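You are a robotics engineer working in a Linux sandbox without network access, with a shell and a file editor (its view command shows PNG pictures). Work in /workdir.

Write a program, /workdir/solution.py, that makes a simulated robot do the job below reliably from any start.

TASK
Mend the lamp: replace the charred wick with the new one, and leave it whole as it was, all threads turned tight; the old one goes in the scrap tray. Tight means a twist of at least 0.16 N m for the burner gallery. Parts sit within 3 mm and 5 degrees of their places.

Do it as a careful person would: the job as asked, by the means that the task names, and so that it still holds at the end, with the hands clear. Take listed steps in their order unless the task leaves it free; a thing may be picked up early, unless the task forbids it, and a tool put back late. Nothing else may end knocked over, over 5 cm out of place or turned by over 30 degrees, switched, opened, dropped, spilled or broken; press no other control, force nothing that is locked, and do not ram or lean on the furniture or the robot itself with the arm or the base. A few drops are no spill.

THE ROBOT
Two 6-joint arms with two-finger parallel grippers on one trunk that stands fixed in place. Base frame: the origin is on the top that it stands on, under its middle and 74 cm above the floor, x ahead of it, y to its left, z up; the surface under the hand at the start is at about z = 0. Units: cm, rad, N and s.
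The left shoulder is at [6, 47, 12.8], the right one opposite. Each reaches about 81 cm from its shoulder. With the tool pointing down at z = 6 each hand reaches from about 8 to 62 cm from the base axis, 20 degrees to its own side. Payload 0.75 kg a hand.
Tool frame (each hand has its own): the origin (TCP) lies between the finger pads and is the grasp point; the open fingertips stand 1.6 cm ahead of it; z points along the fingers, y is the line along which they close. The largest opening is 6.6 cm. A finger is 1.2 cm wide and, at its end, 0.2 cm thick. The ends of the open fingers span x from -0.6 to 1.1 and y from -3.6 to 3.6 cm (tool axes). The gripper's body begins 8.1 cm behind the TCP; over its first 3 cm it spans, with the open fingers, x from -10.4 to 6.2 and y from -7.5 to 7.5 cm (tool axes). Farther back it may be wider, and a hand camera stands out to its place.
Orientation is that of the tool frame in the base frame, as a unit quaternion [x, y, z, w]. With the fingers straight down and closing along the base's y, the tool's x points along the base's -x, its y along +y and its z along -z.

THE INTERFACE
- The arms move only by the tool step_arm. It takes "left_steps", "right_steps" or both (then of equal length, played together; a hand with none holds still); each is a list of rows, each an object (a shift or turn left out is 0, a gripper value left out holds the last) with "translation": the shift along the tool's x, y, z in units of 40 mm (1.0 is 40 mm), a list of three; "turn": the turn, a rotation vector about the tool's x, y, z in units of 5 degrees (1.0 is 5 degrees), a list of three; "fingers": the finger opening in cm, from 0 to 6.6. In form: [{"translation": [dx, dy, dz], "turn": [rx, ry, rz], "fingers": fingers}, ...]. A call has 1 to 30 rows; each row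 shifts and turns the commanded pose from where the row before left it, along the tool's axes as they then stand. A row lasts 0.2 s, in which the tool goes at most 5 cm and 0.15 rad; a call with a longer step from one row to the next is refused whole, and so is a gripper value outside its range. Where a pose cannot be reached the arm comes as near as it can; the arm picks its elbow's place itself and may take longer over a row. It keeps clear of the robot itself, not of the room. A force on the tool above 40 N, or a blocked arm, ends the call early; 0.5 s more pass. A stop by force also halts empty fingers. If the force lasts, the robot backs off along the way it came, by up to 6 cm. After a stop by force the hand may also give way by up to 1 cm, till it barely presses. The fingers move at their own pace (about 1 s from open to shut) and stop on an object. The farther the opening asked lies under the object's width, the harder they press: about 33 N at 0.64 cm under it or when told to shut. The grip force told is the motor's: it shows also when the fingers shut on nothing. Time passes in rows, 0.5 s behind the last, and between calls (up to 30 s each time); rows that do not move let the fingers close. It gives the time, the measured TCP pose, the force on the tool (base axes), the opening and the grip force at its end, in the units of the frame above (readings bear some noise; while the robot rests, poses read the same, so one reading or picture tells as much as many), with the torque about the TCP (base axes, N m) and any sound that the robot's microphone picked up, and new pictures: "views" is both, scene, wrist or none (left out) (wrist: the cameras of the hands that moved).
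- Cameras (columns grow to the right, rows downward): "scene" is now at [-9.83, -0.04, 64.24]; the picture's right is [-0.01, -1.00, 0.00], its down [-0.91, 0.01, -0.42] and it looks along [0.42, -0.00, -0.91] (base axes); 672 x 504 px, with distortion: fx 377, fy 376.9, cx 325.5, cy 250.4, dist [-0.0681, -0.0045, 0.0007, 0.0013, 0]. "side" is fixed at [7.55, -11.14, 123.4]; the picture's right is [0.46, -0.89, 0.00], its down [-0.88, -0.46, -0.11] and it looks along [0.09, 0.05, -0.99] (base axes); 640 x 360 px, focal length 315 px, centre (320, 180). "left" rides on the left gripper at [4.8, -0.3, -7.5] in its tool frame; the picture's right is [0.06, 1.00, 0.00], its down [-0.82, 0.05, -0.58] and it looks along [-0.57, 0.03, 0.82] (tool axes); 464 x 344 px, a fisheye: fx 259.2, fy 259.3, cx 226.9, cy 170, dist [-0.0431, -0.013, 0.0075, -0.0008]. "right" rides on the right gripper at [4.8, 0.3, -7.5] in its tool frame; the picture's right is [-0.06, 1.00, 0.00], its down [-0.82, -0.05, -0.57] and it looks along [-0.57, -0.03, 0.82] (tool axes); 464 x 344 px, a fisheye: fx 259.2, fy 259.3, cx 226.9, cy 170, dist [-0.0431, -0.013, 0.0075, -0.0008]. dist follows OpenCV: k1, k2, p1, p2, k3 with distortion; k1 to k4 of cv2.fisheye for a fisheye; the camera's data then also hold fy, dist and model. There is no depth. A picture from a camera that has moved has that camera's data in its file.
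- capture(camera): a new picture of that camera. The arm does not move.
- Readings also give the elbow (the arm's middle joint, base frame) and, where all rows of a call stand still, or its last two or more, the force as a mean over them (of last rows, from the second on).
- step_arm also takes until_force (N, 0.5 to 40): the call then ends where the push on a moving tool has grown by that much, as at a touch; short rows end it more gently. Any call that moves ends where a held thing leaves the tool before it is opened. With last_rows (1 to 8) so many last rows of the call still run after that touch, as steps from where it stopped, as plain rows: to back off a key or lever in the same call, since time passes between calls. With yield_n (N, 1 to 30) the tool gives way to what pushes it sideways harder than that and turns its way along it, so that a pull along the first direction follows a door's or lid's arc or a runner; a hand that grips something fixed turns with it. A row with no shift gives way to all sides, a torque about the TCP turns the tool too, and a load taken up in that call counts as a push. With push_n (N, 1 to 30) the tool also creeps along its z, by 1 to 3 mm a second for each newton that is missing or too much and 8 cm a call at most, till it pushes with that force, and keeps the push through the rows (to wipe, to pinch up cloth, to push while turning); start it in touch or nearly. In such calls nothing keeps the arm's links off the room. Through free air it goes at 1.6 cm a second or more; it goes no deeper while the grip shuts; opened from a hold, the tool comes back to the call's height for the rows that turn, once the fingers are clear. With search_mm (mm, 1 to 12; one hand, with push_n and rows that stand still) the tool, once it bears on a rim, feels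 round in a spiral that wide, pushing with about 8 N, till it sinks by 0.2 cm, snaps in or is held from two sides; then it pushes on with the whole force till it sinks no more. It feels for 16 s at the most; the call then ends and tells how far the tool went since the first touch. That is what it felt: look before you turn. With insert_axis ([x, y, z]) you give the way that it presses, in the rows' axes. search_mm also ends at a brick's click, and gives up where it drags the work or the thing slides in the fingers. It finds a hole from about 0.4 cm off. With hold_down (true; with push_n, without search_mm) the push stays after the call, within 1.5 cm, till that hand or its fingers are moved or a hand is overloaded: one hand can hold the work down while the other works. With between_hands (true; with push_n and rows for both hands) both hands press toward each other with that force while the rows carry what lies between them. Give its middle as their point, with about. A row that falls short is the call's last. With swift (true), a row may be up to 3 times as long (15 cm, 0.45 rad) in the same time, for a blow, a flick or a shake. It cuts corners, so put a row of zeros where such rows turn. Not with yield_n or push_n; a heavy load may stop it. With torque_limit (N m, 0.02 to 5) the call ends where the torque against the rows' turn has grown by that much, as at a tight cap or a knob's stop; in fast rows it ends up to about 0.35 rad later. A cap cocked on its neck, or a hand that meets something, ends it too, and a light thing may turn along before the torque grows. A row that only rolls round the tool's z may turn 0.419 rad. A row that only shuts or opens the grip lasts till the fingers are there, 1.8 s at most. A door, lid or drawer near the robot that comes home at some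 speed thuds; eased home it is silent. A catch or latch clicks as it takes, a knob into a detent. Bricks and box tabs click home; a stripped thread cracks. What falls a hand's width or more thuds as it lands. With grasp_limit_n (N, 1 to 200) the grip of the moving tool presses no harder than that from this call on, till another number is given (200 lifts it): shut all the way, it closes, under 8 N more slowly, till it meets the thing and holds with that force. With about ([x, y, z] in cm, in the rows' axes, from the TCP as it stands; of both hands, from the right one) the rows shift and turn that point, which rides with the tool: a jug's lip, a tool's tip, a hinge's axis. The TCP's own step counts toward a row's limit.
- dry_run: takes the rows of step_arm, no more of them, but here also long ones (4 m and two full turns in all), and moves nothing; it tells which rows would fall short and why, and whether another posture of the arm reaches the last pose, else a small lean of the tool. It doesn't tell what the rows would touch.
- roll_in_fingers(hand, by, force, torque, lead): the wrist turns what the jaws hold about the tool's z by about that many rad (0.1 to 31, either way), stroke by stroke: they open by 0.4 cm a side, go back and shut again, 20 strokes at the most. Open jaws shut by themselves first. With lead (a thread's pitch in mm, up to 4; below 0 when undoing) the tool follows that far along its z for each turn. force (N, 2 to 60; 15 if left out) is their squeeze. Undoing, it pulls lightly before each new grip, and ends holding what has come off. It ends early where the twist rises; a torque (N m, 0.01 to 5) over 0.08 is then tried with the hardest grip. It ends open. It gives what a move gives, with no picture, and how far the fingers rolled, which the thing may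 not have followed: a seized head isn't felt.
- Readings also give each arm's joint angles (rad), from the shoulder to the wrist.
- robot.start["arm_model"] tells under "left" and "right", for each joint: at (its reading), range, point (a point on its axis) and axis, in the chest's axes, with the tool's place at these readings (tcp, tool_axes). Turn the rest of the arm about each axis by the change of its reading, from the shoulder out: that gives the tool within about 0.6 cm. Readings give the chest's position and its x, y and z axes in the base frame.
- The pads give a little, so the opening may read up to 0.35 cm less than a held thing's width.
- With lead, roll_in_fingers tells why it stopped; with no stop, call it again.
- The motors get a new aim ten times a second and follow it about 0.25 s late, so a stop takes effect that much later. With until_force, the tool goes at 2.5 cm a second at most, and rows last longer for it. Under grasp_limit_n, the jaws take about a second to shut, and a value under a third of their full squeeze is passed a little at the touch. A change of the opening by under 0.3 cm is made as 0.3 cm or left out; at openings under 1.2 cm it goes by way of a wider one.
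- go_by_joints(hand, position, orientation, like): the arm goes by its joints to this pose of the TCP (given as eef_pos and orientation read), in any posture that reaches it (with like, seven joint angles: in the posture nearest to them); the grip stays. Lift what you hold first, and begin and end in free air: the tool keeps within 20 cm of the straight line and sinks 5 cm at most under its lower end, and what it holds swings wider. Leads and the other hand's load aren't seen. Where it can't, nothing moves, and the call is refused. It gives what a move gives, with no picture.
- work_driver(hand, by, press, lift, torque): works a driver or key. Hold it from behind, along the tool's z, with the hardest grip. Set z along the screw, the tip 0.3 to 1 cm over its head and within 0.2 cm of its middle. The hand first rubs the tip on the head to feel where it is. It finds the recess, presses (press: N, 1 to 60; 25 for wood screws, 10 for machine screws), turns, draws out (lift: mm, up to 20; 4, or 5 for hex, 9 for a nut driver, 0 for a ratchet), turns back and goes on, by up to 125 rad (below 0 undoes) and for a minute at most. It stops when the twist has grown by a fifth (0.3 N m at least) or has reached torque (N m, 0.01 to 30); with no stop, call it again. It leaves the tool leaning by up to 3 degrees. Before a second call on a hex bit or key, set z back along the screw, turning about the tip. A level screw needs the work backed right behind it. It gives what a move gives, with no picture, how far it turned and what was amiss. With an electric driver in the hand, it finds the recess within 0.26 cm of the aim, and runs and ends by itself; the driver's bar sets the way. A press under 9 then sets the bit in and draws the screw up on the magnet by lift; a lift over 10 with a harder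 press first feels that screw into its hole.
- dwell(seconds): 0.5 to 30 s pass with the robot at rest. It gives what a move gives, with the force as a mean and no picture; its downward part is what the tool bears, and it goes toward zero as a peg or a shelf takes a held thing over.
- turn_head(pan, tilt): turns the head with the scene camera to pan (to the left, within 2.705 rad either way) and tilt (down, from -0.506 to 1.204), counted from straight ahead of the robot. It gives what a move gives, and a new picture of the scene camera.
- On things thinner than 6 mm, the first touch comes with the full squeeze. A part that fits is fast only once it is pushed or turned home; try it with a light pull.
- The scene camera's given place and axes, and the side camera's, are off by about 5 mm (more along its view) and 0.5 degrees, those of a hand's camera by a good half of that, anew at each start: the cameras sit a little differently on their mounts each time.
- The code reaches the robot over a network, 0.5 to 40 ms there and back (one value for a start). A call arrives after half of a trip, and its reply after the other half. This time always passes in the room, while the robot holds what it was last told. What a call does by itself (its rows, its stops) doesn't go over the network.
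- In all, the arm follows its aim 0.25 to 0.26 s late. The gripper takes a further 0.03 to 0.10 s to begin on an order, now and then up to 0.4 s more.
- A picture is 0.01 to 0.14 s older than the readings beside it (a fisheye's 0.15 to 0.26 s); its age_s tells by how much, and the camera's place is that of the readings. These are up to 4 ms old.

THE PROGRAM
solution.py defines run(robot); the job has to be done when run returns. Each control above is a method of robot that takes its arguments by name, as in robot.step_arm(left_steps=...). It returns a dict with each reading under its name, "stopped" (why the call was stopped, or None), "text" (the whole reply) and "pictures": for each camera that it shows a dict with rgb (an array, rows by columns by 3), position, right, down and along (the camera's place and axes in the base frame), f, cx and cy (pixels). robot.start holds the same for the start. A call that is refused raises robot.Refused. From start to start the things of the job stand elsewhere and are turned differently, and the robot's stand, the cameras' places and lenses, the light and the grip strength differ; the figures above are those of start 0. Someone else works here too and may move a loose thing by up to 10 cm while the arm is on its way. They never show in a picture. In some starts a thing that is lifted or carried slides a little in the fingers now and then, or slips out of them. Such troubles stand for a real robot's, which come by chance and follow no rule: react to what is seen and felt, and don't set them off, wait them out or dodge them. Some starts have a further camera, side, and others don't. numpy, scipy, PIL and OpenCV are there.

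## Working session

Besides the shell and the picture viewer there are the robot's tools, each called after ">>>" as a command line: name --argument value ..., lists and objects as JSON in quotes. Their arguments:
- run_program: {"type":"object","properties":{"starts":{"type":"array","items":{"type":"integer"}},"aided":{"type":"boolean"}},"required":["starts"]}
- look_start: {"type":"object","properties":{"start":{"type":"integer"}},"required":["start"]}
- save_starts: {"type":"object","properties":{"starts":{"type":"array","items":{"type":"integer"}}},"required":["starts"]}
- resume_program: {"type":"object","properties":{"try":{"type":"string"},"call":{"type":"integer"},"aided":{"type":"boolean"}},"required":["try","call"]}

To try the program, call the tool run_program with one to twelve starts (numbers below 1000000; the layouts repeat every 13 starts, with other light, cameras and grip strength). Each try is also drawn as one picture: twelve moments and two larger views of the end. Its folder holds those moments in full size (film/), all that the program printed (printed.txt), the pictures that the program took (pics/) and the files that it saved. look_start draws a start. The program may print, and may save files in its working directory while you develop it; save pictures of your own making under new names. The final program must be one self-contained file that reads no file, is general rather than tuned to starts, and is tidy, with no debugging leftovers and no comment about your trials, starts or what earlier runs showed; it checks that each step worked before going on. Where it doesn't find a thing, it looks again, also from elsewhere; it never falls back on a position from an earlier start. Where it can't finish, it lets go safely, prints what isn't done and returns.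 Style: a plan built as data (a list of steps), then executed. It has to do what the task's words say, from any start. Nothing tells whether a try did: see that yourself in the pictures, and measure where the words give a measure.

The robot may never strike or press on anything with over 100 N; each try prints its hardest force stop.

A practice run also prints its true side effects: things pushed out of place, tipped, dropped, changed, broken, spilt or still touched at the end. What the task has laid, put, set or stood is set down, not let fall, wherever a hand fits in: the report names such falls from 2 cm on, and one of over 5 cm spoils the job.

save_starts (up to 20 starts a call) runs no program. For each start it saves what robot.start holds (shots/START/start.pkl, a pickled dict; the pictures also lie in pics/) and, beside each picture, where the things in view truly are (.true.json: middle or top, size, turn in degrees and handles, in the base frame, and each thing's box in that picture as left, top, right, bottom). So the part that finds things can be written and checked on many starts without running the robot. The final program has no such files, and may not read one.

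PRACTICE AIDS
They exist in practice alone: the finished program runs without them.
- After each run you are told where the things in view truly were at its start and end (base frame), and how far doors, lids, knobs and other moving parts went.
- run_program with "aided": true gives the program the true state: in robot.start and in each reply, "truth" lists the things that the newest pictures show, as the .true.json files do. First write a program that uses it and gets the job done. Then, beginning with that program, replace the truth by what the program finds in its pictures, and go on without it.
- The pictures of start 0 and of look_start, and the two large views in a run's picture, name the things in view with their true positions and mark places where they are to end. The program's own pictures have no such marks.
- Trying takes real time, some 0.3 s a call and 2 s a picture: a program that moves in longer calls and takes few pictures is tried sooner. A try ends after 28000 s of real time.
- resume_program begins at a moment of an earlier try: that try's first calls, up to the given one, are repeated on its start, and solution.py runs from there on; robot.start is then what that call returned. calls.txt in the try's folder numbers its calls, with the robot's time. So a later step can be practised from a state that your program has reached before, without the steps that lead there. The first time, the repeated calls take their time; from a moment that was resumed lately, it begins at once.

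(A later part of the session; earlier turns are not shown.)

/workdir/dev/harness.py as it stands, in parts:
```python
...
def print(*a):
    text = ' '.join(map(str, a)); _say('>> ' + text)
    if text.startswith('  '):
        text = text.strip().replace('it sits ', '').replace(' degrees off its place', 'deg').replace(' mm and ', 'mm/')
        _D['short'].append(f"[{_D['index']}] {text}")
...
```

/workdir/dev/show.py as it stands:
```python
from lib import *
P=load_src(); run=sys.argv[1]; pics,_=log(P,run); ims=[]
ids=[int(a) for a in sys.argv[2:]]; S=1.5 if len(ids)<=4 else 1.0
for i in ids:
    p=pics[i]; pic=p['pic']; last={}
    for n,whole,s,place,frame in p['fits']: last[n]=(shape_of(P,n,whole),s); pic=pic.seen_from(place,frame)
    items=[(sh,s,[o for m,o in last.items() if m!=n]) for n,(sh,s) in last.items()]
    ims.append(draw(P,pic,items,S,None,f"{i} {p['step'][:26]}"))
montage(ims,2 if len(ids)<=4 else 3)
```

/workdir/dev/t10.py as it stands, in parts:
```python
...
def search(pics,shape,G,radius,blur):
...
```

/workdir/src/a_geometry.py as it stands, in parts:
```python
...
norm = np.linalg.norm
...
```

```bash
cd /workdir && awk '/== 8 /,/== 12 /' runs/050_start44/detail.txt | grep -v " move " | cut -c1-210 | awk 'NR<=4 || /== 10/ {p=1} /== 9/ {p=0} p' | head -120
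```

```text
== 8 at call 329 t=691.0 cpu=90
>> put the burner gallery aside
     sight12.0 #42 lamp: at [16.25  2.68  7.44] moved [ 0.22 -0.06  0.44] tilt [-0.31 -0.04] n=123 share=0.44 | err [ 0.15 -0.12  0.44] true tilt 0
     pattern tray 0.66 [ 14.8 -20.    0. ] 296 | err [ 0.7 -0.5] yaw -61.0
     sight12.0 #42 holder: at [16.78 27.78  0.81] moved [ 0.22 -3.59  0.01] tilt [-0. -0.] n=1 share=0.03
     sight12.0 #42 new wick: at [  1.09 -15.69   1.78] moved [-0.    0.    0.01] tilt [ 0. -0.] n=35 share=0.83 | err [ 0.29 -0.29 -0.02] true tilt 0
     spot (array([32.85, -4.84,  0.  ]), 0)
>>   INJECT burner gallery at [30. -3. 14.]
     [333] t=702.5 step_arm stopped=None heard=thud
     [336] right jaws (0,) -> 0.0 F [0.97 2.16 1.68]
>>   dropped
     [340] right jaws (6.6,) -> 6.6 F [ 6.91 11.74  3.24]
     sight12.0 #43 lamp: at [16.19  2.66  7.51] moved [ 0.15 -0.08  0.51] tilt [-0.29 -0.1 ] n=271 share=0.97 | err [ 0.09 -0.14  0.51] true tilt 0
     pattern tray 0.68 [ 14.8 -20.    0. ] 304 | err [ 0.7 -0.5] yaw -61.0
     sight12.0 #43 holder: at [17.82 24.75  0.81] moved [ 1.27 -6.61  0.01] tilt [0. 0.] n=4 share=0.10
     sight12.0 #43 new wick: at [  1.09 -15.69   1.79] moved [-0.01  0.01  0.01] tilt [ 0. -0.] n=35 share=0.83 | err [ 0.29 -0.29 -0.01] true tilt 0
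     [350] left travel [29.99 46.99 36.  ] z [ 0.34  0.   -0.94] q [ -3. -31.  95.   0.  97.  -4.] err [-0.24  0.46 -0.21]
     [351] right travel [29.96 -7.39 11.98] z [ 0.01  0.17 -0.98] q [ 56.  16.  89.   7.  65. -34.] err [-0.19 -0.1  -0.04]
     [354] right travel [21.54 -0.67 19.98] z [ 0.17 -0.04 -0.98] q [75. 27. 58. -8. 95. 86.] err [-0.13  0.14 -0.15]
     [357] right travel [33.58 -5.98 11.98] z [-0.13  0.12 -0.98] q [ 51.  28.  72.  12.  79. -89.] err [ 0.13 -0.06 -0.12]
     sight_in_all #46 burner gallery: score 0.31 at [28.81 -6.49  1.94] axis [-0.   -0.01 -1.  ] tilt 180 | err [ 0.11  2.01 -0.06] true tilt 0
     [360] right travel [ 25.4  -11.66  22.  ] z [ 0.08  0.15 -0.98] q [61.  1. 90.  1. 78. -3.] err [-0.17 -0.17  0.36]
     [362] right travel [20.36 -4.78 22.  ] z [ 0.17  0.03 -0.98] q [75. 14. 74. -7. 87. 61.] err [ 0.06 -0.08 -0.13]
     [365] right travel [ 33.92 -12.22  22.  ] z [-0.06  0.16 -0.98] q [ 47.  14.  73.  11.  88. -67.] err [-0.05  0.18  0.22]
     sight_in_all #49 burner gallery: score 3.64 at [28.58 -8.82  1.91] axis [0.02 0.01 1.  ] tilt 1 | err [-0.12 -0.32 -0.09] true tilt 0
     [368] right travel [ 26.25 -12.77  11.98] z [ 0.09  0.15 -0.98] q [ 59.   4. 107.   1.  59.  -3.] err [ 0.01 -0.29 -0.09]
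     [370] right travel [ 26.25 -12.77  11.98] z [ 0.09  0.15 -0.98] q [ 59.   4. 107.   2.  59.  -3.] err [-0.03 -0.04 -0.16]
     [373] right travel [ 31.79 -12.1   11.98] z [-0.12  0.12 -0.98] q [ 48.  16.  89.  12.  73. -91.] err [0.07 0.16 0.07]
     sight_in_all #52 burner gallery: score 3.73 at [28.57 -8.73  1.85] axis [0.01 0.01 1.  ] tilt 1 | err [-0.13 -0.23 -0.15] true tilt 0
>>   search 9 pics: [28.6 -8.7  1.9] t0 true ([28.7, -8.5, 2.0], 0)
     way burner gallery at [28.58 -8.72 -0.14] axis [0. 0. 1.] grade 0 z [ 0.  0. -1.]
     [375] right travel [28.58 -8.72  8.36] z [ 0.  0. -1.] q [ 59.  20.  89.   2.  69. -23.] err [0.1  0.04 0.1 ]
     sight2.0 #53 burner gallery: at [28.57 -8.67  1.85] moved [-0.01  0.05  0.  ] tilt [0.5  0.13] n=181 share=0.90 | err [-0.13 -0.17 -0.15] true tilt 0
     [381] right jaws (0, 200) -> 5.61 F [-1.53 -1.24  3.53]
     sight0.8 #54 burner gallery: at [28.67 -8.78  4.28] moved [ 0.06 -0.03  0.04] tilt [0.31 0.62] n=250 share=0.85 | err [-0.13 -0.18 -0.12] true tilt 0
     sight12.0 #55 lamp: at [16.24  2.66  7.44] moved [ 0.21 -0.09  0.44] tilt [-0.33 -0.04] n=273 share=0.98 | err [ 0.14 -0.14  0.44] true tilt 0
     pattern tray 0.68 [ 14.8 -20.    0. ] 296 | err [ 0.7 -0.5] yaw -61.0
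     sight12.0 #55 holder: at [16.53 31.33  0.84] moved [-0.02 -0.03  0.04] tilt [-0.01 -0.01] n=38 share=0.95
     sight12.0 #55 new wick: at [  1.09 -15.7    1.79] moved [-0.   -0.    0.01] tilt [ 0. -0.] n=35 share=0.83 | err [ 0.29 -0.3  -0.01] true tilt 0
     spot (array([33.66, -3.58,  0.  ]), 0)
     [386] right travel [33.65 -3.58  6.02] z [ 0.  0. -1.] q [57. 35. 69.  2. 74. -3.] err [0.15 0.09 0.1 ]
     sight0.8 #56 burner gallery: at [33.82 -3.48  5.59] moved [-0. -0.  0.] tilt [-0.09 -0.11] n=234 share=0.80 | err [-0.18 -0.18 -0.11] true tilt 1
     [399] right feel (-1.0, 2.0) past 0.14 off [0.38 0.24 0.  ] mm F [3.83 6.66 9.5 ] w 5.61
     [402] right jaws (6.6,) -> 6.6 F [ 1.81  2.93 -0.44]
     sight2.0 #57 burner gallery: at [33.71 -3.61  1.84] moved [ 0.01 -0.06 -0.01] tilt [0.48 0.35] n=183 share=0.91 | err [-0.19 -0.21 -0.16] true tilt 0
== 10 at call 461 t=988.3 cpu=121
>> fit the new wick
     way new wick at [  1.09 -15.69   0.  ] axis [0. 0. 1.] grade 0 z [-0.17  0.05 -0.98]
     [462] right travel [  1.88 -15.92   9.46] z [-0.17  0.05 -0.98] q [ 91.  -4. 122.  13.  59. -81.] err [ 0.16 -0.02 -0.38]
     sight2.0 #65 new wick: at [  0.67 -15.53   1.89] moved [-0.43  0.17  0.11] tilt [-0.27  0.19] n=104 share=0.94 | err [-0.13 -0.13  0.09] true tilt 0
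     [469] right jaws (0, 10) -> 2.91 F [-0.45 -3.45  0.12]
     sight0.8 #66 new wick: at [  0.57 -15.53   4.47] moved [-0.05  0.02  0.04] tilt [-0.07  0.04] n=115 share=0.89 | err [-0.13 -0.13  0.07] true tilt 0
     [473] right travel [16.09  2.75 19.15] z [ 0.04  0.18 -0.98] q [78. 23. 65.  2. 81. -3.] err [-0.23  0.1  -0.26]
     sight0.8 #67 new wick: at [15.81  2.66 17.11] moved [ 0.    0.01 -0.  ] tilt [ 0.45 -0.07] n=111 share=0.89 | err [-0.09 -0.24  0.01] true tilt 0
     fit #67 lamp: at [16.05  2.47  7.03] moved [-0.   -0.08  0.04] tilt [0.47 0.31] n=311 share=0.96 | err [-0.05 -0.23  0.03] true tilt 0
     [504] right feel (-0.5, 1.5) past -0.02 off [-0.11  0.34  0.  ] mm F [0.   0.51 8.02] w 2.88
     [507] right jaws (6.6,) -> 6.6 F [ 0.11  0.6  -0.92]
     fit #68 lamp: at [16.03  2.44  7.  ] moved [-0.07 -0.07 -0.03] tilt [0.26 0.56] n=471 share=0.96 | err [-0.07 -0.26 -0.  ] true tilt 0
     sight1.0 #68 new wick: at [16.12  2.57 12.21] moved [0.06 0.07 0.04] tilt [0.21 0.42] n=111 share=0.99 | err [-0.08 -0.23  0.01] true tilt 0
>>   it sits 1.0 mm and 0.5 degrees off its place
== 11 at call 510 t=1063.5 cpu=123
>> put the burner gallery on
     way burner gallery at [33.71 -3.61 -0.15] axis [0. 0. 1.] grade 0 z [ 0.  0. -1.]
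     [511] right travel [33.71 -3.61  8.35] z [ 0.  0. -1.] q [57. 34. 66.  2. 78. 17.] err [ 0.16 -0.05  0.37]
     sight2.0 #69 burner gallery: at [32.68 -2.14  2.87] moved [-1.03  1.46  1.03] tilt [-0.37 -0.07] n=24 share=0.12 | err [ 2.48 -4.64  0.87] true tilt 0
     sight12.0 #69 burner gallery: at [30.    1.91  2.25] moved [-3.72  5.52  0.4 ] tilt [0.7  2.86] n=102 share=0.87 | err [-0.2  -0.59  0.25] true tilt 0
     way burner gallery at [30.    1.94  0.25] axis [0. 0. 1.] grade 1 z [-0.22  0.13 -0.97]
     [513] right travel [31.35  1.16  8.55] z [-0.22  0.13 -0.97] q [56. 42. 53. 17. 85. 83.] err [0.18 0.09 0.05]
     sight2.0 #70 burner gallery: at [29.94  2.32  1.81] moved [-0.06  0.38 -0.43] tilt [ 0.94 -0.04] n=184 share=0.95 | err [-0.26 -0.18 -0.19] true tilt 0
     [522] right jaws (0, 200) -> 5.58 F [ 9.22 13.01  0.81]
     way burner gallery at [ -3.39 -24.37   0.  ] axis [ 0. -0.  1.] grade 0 z [-0.  0. -1.]
     spot (array([ -3.39, -24.37,   0.  ]), 0)
     [529] right travel [ -3.44 -24.36   5.92] z [ 0.1  -0.24 -0.97] q [112.  -2. 128.   1.  68.  -2.] err [ 0.3  -0.26 -0.15]
     [546] right feel (-2.0, 3.0) past -0.01 off [ 0.87 -1.38  0.  ] mm F [-0.69  0.93 18.14] w 5.55
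     [549] right jaws (6.6,) -> 6.6 F [-2.32  6.69 -2.16]
     way burner gallery at [ -3.29 -24.52   0.01] axis [-0.  0.  1.] grade 0 z [-0.  0. -1.]
     [552] right travel [ -3.3  -24.51   8.51] z [-0.  0. -1.] q [112. -15. 134.   2.  60.  -3.] err [-0.04 -0.    0.1 ]
     sight2.0 #73 burner gallery: at [ -3.34 -24.51   2.03] moved [-0.04  0.    0.02] tilt [ 0.19 -0.11] n=185 share=0.92 | err [-0.14 -0.11  0.03] true tilt 0
     [561] right jaws (0, 200) -> 5.58 F [-2.72  7.   -0.02]
     sight0.8 #74 burner gallery: at [ -3.23 -24.51   4.61] moved [0.08 0.05 0.06] tilt [-0.05  0.04] n=247 share=0.84 | err [-0.13 -0.11  0.11] true tilt 0
     [565] right travel [16.06  2.5  18.31] z [ 0.01  0.   -1.  ] q [79. 31. 53.  2. 95. -3.] err [-0.55  0.29 -0.31]
     sight0.8 #75 burner gallery: at [15.51  2.8  17.48] moved [-0. -0.  0.] tilt [0.7  0.23] n=218 share=0.94 | err [-0.09 -0.2  -0.02] true tilt 1
     fit #75 lamp: at [16.03  2.4   7.  ] moved [-0.03 -0.1   0.  ] tilt [0.39 0.37] n=279 share=0.95 | err [-0.07 -0.2   0.  ] true tilt 0
     [590] right feel (-0.5, 1.5) past -1.58 off [-0.15  1.37  0.  ] mm F [ 2.03  9.73 11.64] w 5.55
     [593] right travel [16.08  2.44 18.31] z [ 0.01  0.   -1.  ] q [78. 31. 54.  1. 95. -3.] err [ 0.   -0.07 -0.27]
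     sight0.8 #76 burner gallery: at [16.04  2.29 17.66] moved [-0.03 -0.08  0.12] tilt [ -3.22 -17.48] n=213 share=0.87 | err [-0.06 -0.21 -0.04] true tilt 19
     fit #76 lamp: at [16.06  2.4   7.01] moved [-0.02 -0.04  0.01] tilt [0.22 0.25] n=306 share=0.94 | err [-0.14 -0.2   0.01] true tilt 0
>>   the right arm cannot reach [16.  3. 18.]
     sight0.8 #77 burner gallery: at [16.01  2.32 18.55] moved [ 0. -0. -0.] tilt [ -3.08 -17.2 ] n=216 share=0.82 | err [-0.09 -0.18  0.05] true tilt 19
     sight12.0 #78 lamp: at [16.3   2.52  7.4 ] moved [0.22 0.09 0.4 ] tilt [-0.26 -0.04] n=191 share=0.69 | err [ 0.1  -0.08  0.4 ] true tilt 0
     pattern tray 0.42 [ 14.8 -20.    0. ] 296 | err [ 0.7 -0.5] yaw -61.0
     pattern tray 0.41 [ 14.5 -19.9   0. ] 296 | err [ 0.4 -0.4] yaw -61.0
     sight12.0 #78 holder: at [14.17 36.24  0.79] moved [-2.38  4.88 -0.01] tilt [-0.  0.] n=2 share=0.05
>>   the right arm finds no clear way to [16.  3. 18.]
     sight0.8 #79 burner gallery: at [15.98  2.32 19.58] moved [ 0.    0.01 -0.  ] tilt [ -3.18 -16.85] n=236 share=0.85 | err [-0.12 -0.18 -0.02] true tilt 18
     sight12.0 #80 lamp: at [16.3   2.52  7.41] moved [0.22 0.09 0.41] tilt [-0.27 -0.05] n=194 share=0.70 | err [ 0.1  -0.08  0.41] true tilt 0
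     pattern tray 0.42 [ 14.8 -20.    0. ] 296 | err [ 0.7 -0.5] yaw -61.0
     pattern tray 0.41 [ 14.5 -19.9   0. ] 296 | err [ 0.4 -0.4] yaw -61.0
     sight12.0 #80 holder: at [14.39 36.91  0.53] moved [-2.16  5.55 -0.27] tilt [0. 0.] n=4 share=0.10
>>   the right arm finds no clear way to [16.  3. 18.]
     sight0.8 #81 burner gallery: at [15.93  2.22 20.62] moved [-0. -0.  0.] tilt [ -2.89 -16.4 ] n=232 share=0.83 | err [-0.07 -0.18  0.02] true tilt 17
     sight12.0 #82 lamp: at [16.26  2.52  7.47] moved [0.18 0.09 0.47] tilt [-0.24 -0.02] n=188 share=0.68 | err [ 0.06 -0.08  0.47] true tilt 0
     pattern tray 0.42 [ 14.8 -20.    0. ] 296 | err [ 0.7 -0.5] yaw -61.0
     pattern tray 0.41 [ 14.9 -19.9   0. ] 304 | err [ 0.8 -0.4] yaw -61.0
     sight12.0 #82 holder: at [10.97 33.89  0.79] moved [-5.58  2.53 -0.01] tilt [-0. -0.] n=2 share=0.05
>>   the right arm finds no clear way to [16.  3. 18.]
     sight0.8 #83 burner gallery: at [15.87  2.09 21.76] moved [-0. -0.  0.] tilt [ -2.7  -16.03] n=234 share=0.84 | err [-0.13 -0.21 -0.04] true tilt 17
     sight12.0 #84 lamp: at [16.27  2.52  7.45] moved [0.19 0.09 0.45] tilt [-0.27 -0.08] n=193 share=0.69 | err [ 0.07 -0.08  0.45] true tilt 0
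     pattern tray 0.42 [ 14.8 -20.    0. ] 296 | err [ 0.7 -0.5] yaw -61.0
     pattern tray 0.41 [ 14.9 -19.9   0. ] 304 | err [ 0.8 -0.4] yaw -61.0
     sight12.0 #84 holder: at [18.67 40.31  0.8 ] moved [2.11 8.95 0.  ] tilt [0. 0.] n=0 share=0.00
>> put down what is in the hand
     spot (array([ -3.39, -24.37,   0.  ]), 0)
     [615] right travel [ -3.45 -24.17   5.84] z [ 0.13 -0.28 -0.95] q [112.   1. 125.   1.  71.  -1.] err [ 0.17 -0.1  -0.08]
     sight0.8 #85 burner gallery: at [ -3.19 -24.46   5.4 ] moved [ 0.02  0.02 -0.01] tilt [-1.13 -0.96] n=252 share=0.81 | err [-0.09 -0.06  0.1 ] true tilt 1
     [626] right feel (-1.0, 2.0) past -0.10 off [-0.07  0.08  0.  ] mm F [-0.46 -0.91 10.03] w 5.55
     [629] right jaws (6.6,) -> 6.54 F [-0.42  2.79 -2.88]
>> let go of the lamp's foot
     [638] left travel [29.99 46.99 36.  ] z [ 0.34  0.   -0.94] q [ -3. -31.  95.   0.  97.  -4.] err [-0.2   0.27 -0.24]
>> stand clear
```

```bash
cd /workdir && for f in runs/04[0-6]_*/detail.txt runs/050_*/detail.txt; do awk -v f=$f '/== 10 /{s=10} /== 11 /{s=11} /== 12 /{s=12} s==10&&/sight1.0.*new wick/{match($0,/moved \[[^]]*\]/); w=substr($0,RSTART,RLENGTH)} s==11&&/feel \(-0.5/{match($0,/past.*/); g=g " | " substr($0,RSTART,RLENGTH)} s==11&&/it sits/{g=g " " $4 "mm " $7 "deg"} END{if(g) print substr(f,6,12), w, g}' $f; done | cut -c1-260
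```

```text
041_start11/ moved [-0.06 -0.02  0.04]  | past -0.00 off [0.4 0.2 0. ] mm F [ 0.28 -2.58  8.78] w 5.64 0.4mm 0.4deg
041_start6/d moved [ 0.07 -0.02  0.05]  | past 0.01 off [-0.58 -0.17  0.  ] mm F [-0.18  5.71  9.54] w 5.47 0.2mm 0.5deg
044_start20/ moved [0.04 0.05 0.02]  | past 0.02 off [-0.59  0.33  0.  ] mm F [-0.34  3.39 10.65] w 5.54 0.3mm 0.4deg
044_start21/ moved [ 0.04 -0.07  0.09]  | past 0.02 off [-0.47  0.44  0.  ] mm F [2.1  8.22 7.04] w 5.58 0.4mm 0.9deg
044_start22/ moved [0.05 0.03 0.04]  | past 0.00 off [0.1 0.5 0. ] mm F [1.51 6.7  9.78] w 5.53 0.4mm 0.6deg
044_start23/ moved [0.06 0.01 0.04]  | past 0.01 off [-0.38 -0.51  0.  ] mm F [-0.86  0.71  8.75] w 5.51 0.4mm 0.3deg
044_start24/ moved [0.09 0.   0.01]  | past 0.01 off [ 0.09 -0.08  0.  ] mm F [ 0.01  3.52 11.11] w 5.48 0.2mm 0.6deg
044_start25/ moved [0.   0.09 0.04]  | past 0.03 off [-0.26  0.48  0.  ] mm F [1.7  7.25 9.72] w 5.53 0.3mm 0.5deg
044_start26/ moved [-0.   -0.1   0.03]  | past 0.01 off [ 0.18 -0.08  0.  ] mm F [1.16 3.02 7.49] w 5.55 0.2mm 0.3deg
044_start28/ moved [ 0.06 -0.03  0.04]  | past 0.09 off [-0.64  0.3   0.  ] mm F [ 1.01  4.3  10.3 ] w 5.53 0.9mm 0.6deg
044_start29/ moved [0.03 0.04 0.04]  | past -0.01 off [-0.15 -0.14  0.  ] mm F [0.77 2.51 7.48] w 5.61 0.2mm 0.8deg
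044_start30/ moved [0.04 0.01 0.01]  | past -0.01 off [-0.67 -0.07  0.  ] mm F [0.62 6.01 9.12] w 5.48 0.4mm 0.6deg
044_start31/ moved [0.06 0.1  0.03]  | past 0.04 off [-0.38  0.54  0.  ] mm F [1.82 8.65 8.48] w 5.49 0.5mm 0.8deg
050_start42/ moved [0.1  0.02 0.03]  | past 0.01 off [ 0.05 -0.31  0.  ] mm F [0.16 0.73 8.67] w 5.63 0.4mm 0.4deg
050_start44/ moved [0.06 0.07 0.04]  | past -1.58 off [-0.15  1.37  0.  ] mm F [ 2.03  9.73 11.64] w 5.55
050_start46/ moved [0.06 0.05 0.01]  | past 0.02 off [-0.7 -0.3  0. ] mm F [ 0.5   1.66 11.22] w 5.55 0.5mm 0.5deg
```

```bash
cd /workdir/dev && python show.py 50/44 68 75 76 77
```

```text
(no output)
```

View /workdir/view/a.png

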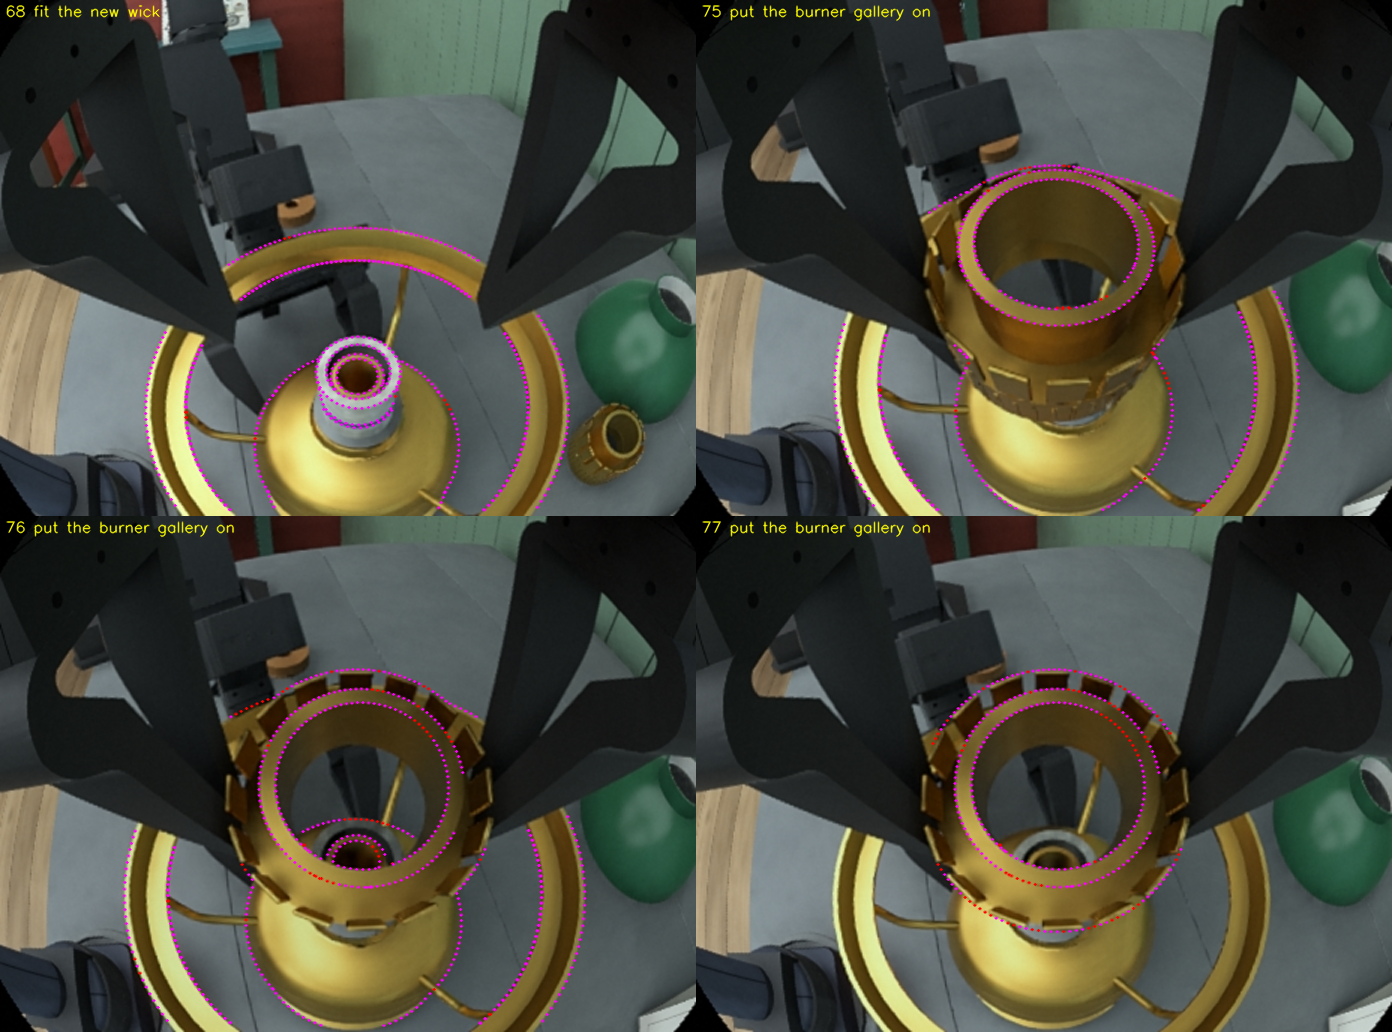

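```bash
cd /workdir && cp -r src /tmp/src_v5 && cat dev/ed.py && grep -h " move " runs/050_start*/detail.txt runs/04[4-9]_start*/detail.txt | python -c "
import sys,re,numpy as np
E=[]
for l in sys.stdin:
    m=re.search(r'err \[([^]]*)\]',l); E.append((np.linalg.norm([float(x) for x in m.group(1).split()]),l.strip()))
E.sort(reverse=True); print(len(E)); 
e=np.array([a for a,_ in E]); print(np.percentile(e,[50,90,99]))
for a,l in [x for x in E if x[0]<25][:14]: print(round(a,1),l[:140])
"; awk '/== 4 /,/== 5 /' runs/050_start43/detail.txt | grep -v " move \|sight12\|pattern" | cut -c1-200 | head -60
```

```text
def edit(f, pairs):
    p='/workdir/src/'+f; s=open(p).read()
    for a,b in pairs:
        if isinstance(a,tuple):
            i=s.index(a[0]); j=s.index(a[1],i); s=s[:i]+b+s[j:]
        else:
            assert s.count(a)==1,(f,a,s.count(a)); s=s.replace(a,b)
    open(p,'w').write(s)
2658
[1.09361781 2.01602825 3.3588881 ]
12.3 [189] left move [15.37  2.92  4.3 ] err [-8.49 -2.36 -8.6 ] mm F [ 0.44 -5.07 -6.92]
5.7 [703] right move [30.67  5.9  14.65] err [-0.26  0.33 -5.66] mm F [ 7.24 16.84  1.55]
4.8 [719] left move [21.77 -2.41  4.41] err [-1.23 -0.23 -4.61] mm F [ 1.71 -2.67 -3.98]
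4.7 [194] left move [15.8   0.79  3.25] err [-1.94 -0.08 -4.25] mm F [-0.32 -2.21 -6.83]
4.0 [216] right move [ -5.46 -29.17   4.49] err [0.75 3.91 0.16] mm F [ 2.09 -0.75 -5.55]
3.8 [101] right move [28.61  7.55 13.82] err [ 1.7  -0.28 -3.4 ] mm F [ 6.34 12.89  1.08]
3.8 [58] right move [41.81 -0.33 10.62] err [ 1.85 -0.14  3.31] mm F [2.15 2.   2.35]
3.7 [62] right move [39.71  1.15  9.96] err [0.41 2.72 2.4 ] mm F [1.17 0.63 2.69]
3.6 [796] right move [15.91 -9.84 29.58] err [ 0.08  1.76 -3.18] mm F [3.49 7.9  3.47]
3.5 [102] right move [34.38 -2.44 10.01] err [0.7  0.51 3.42] mm F [0.86 0.61 2.57]
3.5 [690] left move [16.08 -6.33  4.21] err [-0.73  0.19 -3.43] mm F [ 2.3  -4.46 -5.15]
3.5 [161] right move [ -4.63 -26.6    5.11] err [ 2.78  1.82 -1.13] mm F [-2.63 -0.17  4.04]
3.5 [103] right move [30.96  6.59 13.91] err [-0.01  0.04 -3.47] mm F [ 5.23 14.03  1.51]
3.5 [107] right move [33.87  6.54 10.24] err [-0.41  0.41  3.42] mm F [-2.03 -5.24  0.39]
== 4 at call 81 t=192.3 cpu=25
>> take the chimney off
     way chimney at [17.68  0.86 11.16] axis [0. 0. 1.] grade 0 z [ 0.08  0.33 -0.94]
     [82] right travel [17.22 -1.03 29.17] z [ 0.08  0.33 -0.94] q [77. 10. 67.  0. 83. -6.] err [-0.14 -0.06  0.35]
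     fit #16 lamp: at [17.68  0.83  7.  ] moved [-0.01 -0.03  0.04] tilt [0.34 0.27] n=186 share=0.98 | err [-0.02 -0.07  0.  ] true tilt 0
     sight1.0 #16 chimney: at [17.72  0.86 17.88] moved [ 0.01 -0.   -0.07] tilt [-0.01 -0.11] n=174 share=0.99 | err [ 0.02 -0.04 -0.02] true tilt 0
     [88] right jaws (0, 20) -> 4.06 F [ 0.5  -2.82  1.62]
     [89] right press 2.2 at [17.78  0.95 23.71] off [0.01 0.52 3.3 ] mm turn [ 0.16 -0.01 -0.  ] F [-0.29 -2.62 -5.37] w 4.06
     sight0.8 #17 chimney: at [17.78  0.87 23.66] moved [ 0.05 -0.   -0.01] tilt [0.22 0.35] n=210 share=0.97 | err [-0.02 -0.03 -0.04] true tilt 0
     spot (array([ 26.74, -41.43,   0.  ]), 0)
>>   INJECT chimney at [21. -5. 19.]
     [99] right jaws (0,) -> 0.0 F [2.52 8.62 3.76]
>>   dropped
     [103] right jaws (6.6,) -> 6.59 F [ 0.16 -1.01 -2.45]
     [107] left travel [29.97 47.01 36.  ] z [ 0.34  0.   -0.94] q [ -0. -30.  95.   1.  95.  -1.] err [-0.01 -0.17  0.1 ]
     [108] right travel [15.57 -7.88 33.  ] z [ 0.04  0.17 -0.98] q [ 76.   5.  64.   1. 100.  -6.] err [-0.12  0.06  0.03]
     [110] right travel [12.08 -6.15 33.  ] z [ 0.11  0.14 -0.98] q [ 84.   9.  59.  -6. 103.  25.] err [ 0.04  0.03 -0.06]
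     [112] right travel [19.46 -7.97 33.  ] z [-0.03  0.17 -0.98] q [ 68.   8.  60.   6. 103. -37.] err [-0.07 -0.05  0.05]
     sight_glass #22 chimney: score 0.07 at [ 8.63  2.05 11.03] axis [ 0.32 -0.5   0.81] tilt 36 | err [-3.67  3.75 -4.67] true tilt 82
>>   search 3 pics: [ 8.6  2.1 11. ] t36 true ([12.3, -1.7, 15.7], 82)
     way chimney at [6.45 5.41 5.59] axis [ 0.32 -0.5   0.81] grade 1 z [ 0.34 -0.01 -0.94]
     [114] right travel [ 7.84 -0.17 21.14] z [ 0.34 -0.01 -0.94] q [ 96.  24.  63. -19.  96. -50.] err [ 0.21  0.03 -0.32]
     [124] right jaws (0, 20) -> 3.71 F [-0.3   4.55 -0.08]
     way chimney at [ 25.29 -41.81   0.  ] axis [ 0. -0.  1.] grade 0 z [ 0.33  0.09 -0.94]
     spot (array([ 25.29, -41.81,   0.  ]), 45)
     [129] right travel [ 25.63 -41.29  15.38] z [-0.38 -0.66 -0.65] q [ 35.   0. 117. -18. 107. -29.] err [-0.08  0.34  0.18]
     [159] right feel (-2.0, 3.0) past 3.10 off [-0.1   0.34  0.  ] mm F [1.15 0.63 2.89] w 3.71
>>   the chimney does not meet the bench where it should
     way chimney at [ 25.29 -41.81   0.  ] axis [0. 0. 1.] grade 0 z [ 0.33  0.09 -0.94]
     spot (array([ 25.29, -41.81,   0.  ]), 45)
     [164] right travel [ 25.63 -41.29  15.38] z [-0.38 -0.66 -0.65] q [ 35.   1. 117. -19. 107. -29.] err [-0.02 -0.02  0.  ]
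     [194] right feel (-2.0, 3.0) past 3.13 off [-0.3   0.44  0.  ] mm F [1.87 0.3  2.95] w 3.71
>>   the chimney does not meet the bench where it should
     way chimney at [ 25.29 -41.81   0.  ] axis [ 0. -0.  1.] grade 0 z [ 0.33  0.09 -0.94]
     spot (array([ 25.29, -41.81,   0.  ]), 45)
     [199] right travel [ 25.63 -41.29  15.38] z [-0.38 -0.66 -0.65] q [ 35.   1. 117. -19. 107. -29.] err [0.03 0.03 0.05]
     [229] right feel (-2.0, 3.0) past 3.10 off [-0.    0.64  0.  ] mm F [1.1  1.22 3.08] w 3.71
>>   the chimney does not meet the bench where it should
>> put down what is in the hand
     way chimney at [ 25.29 -41.81   0.  ] axis [ 0. -0.  1.] grade 0 z [ 0.33  0.09 -0.94]
     spot (array([ 25.29, -41.81,   0.  ]), 45)
     [234] right travel [ 25.63 -41.29  15.38] z [-0.38 -0.66 -0.65] q [ 35.   1. 117. -19. 107. -29.] err [-0.01  0.01  0.06]
     [264] right feel (-2.0, 3.0) past 3.17 off [0.2  0.04 0.  ] mm F [1.76 0.86 3.09] w 3.71
>>   the chimney does not meet the bench where it should
     way chimney at [ 25.29 -41.81   0.  ] axis [ 0. -0.  1.] grade 0 z [ 0.33  0.09 -0.94]
     spot (array([ 25.29, -41.81,   0.  ]), 45)
     [269] right travel [ 25.63 -41.29  15.38] z [-0.38 -0.66 -0.65] q [ 35.   1. 117. -20. 107. -29.] err [-0.03 -0.1   0.03]
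     [298] right feel (-2.0, 3.0) past 3.08 off [ 0.2  -0.15  0.  ] mm F [2.14 1.13 2.49] w 3.71
>>   the chimney does not meet the bench where it should
     way chimney at [ 25.29 -41.81   0.  ] axis [0. 0. 1.] grade 0 z [ 0.33  0.09 -0.94]
     spot (array([ 25.29, -41.81,   0.  ]), 45)
     [303] right travel [ 25.63 -41.29  15.38] z [-0.38 -0.66 -0.65] q [ 35.   1. 117. -20. 107. -28.] err [-0.01 -0.07 -0.13]
     [333] right feel (-2.0, 3.0) past 3.08 off [0.5  0.44 0.  ] mm F [1.26 1.43 3.17] w 3.71
>>   the chimney does not meet the bench where it should
     way chimney at [ 25.29 -41.81   0.  ] axis [0. 0. 1.] grade 0 z [ 0.33  0.09 -0.94]
     spot (array([ 25.29, -41.81,   0.  ]), 45)
     [338] right travel [ 25.63 -41.29  15.38] z [-0.38 -0.66 -0.65] q [ 35.   1. 117. -20. 107. -29.] err [ 0.02 -0.07  0.02]
     [369] right feel (-2.0, 3.0) past 3.25 off [0.1  0.84 0.  ] mm F [1.53 0.59 2.65] w 3.71
>>   the chimney does not meet the bench where it should
>> let go of the lamp's foot
```

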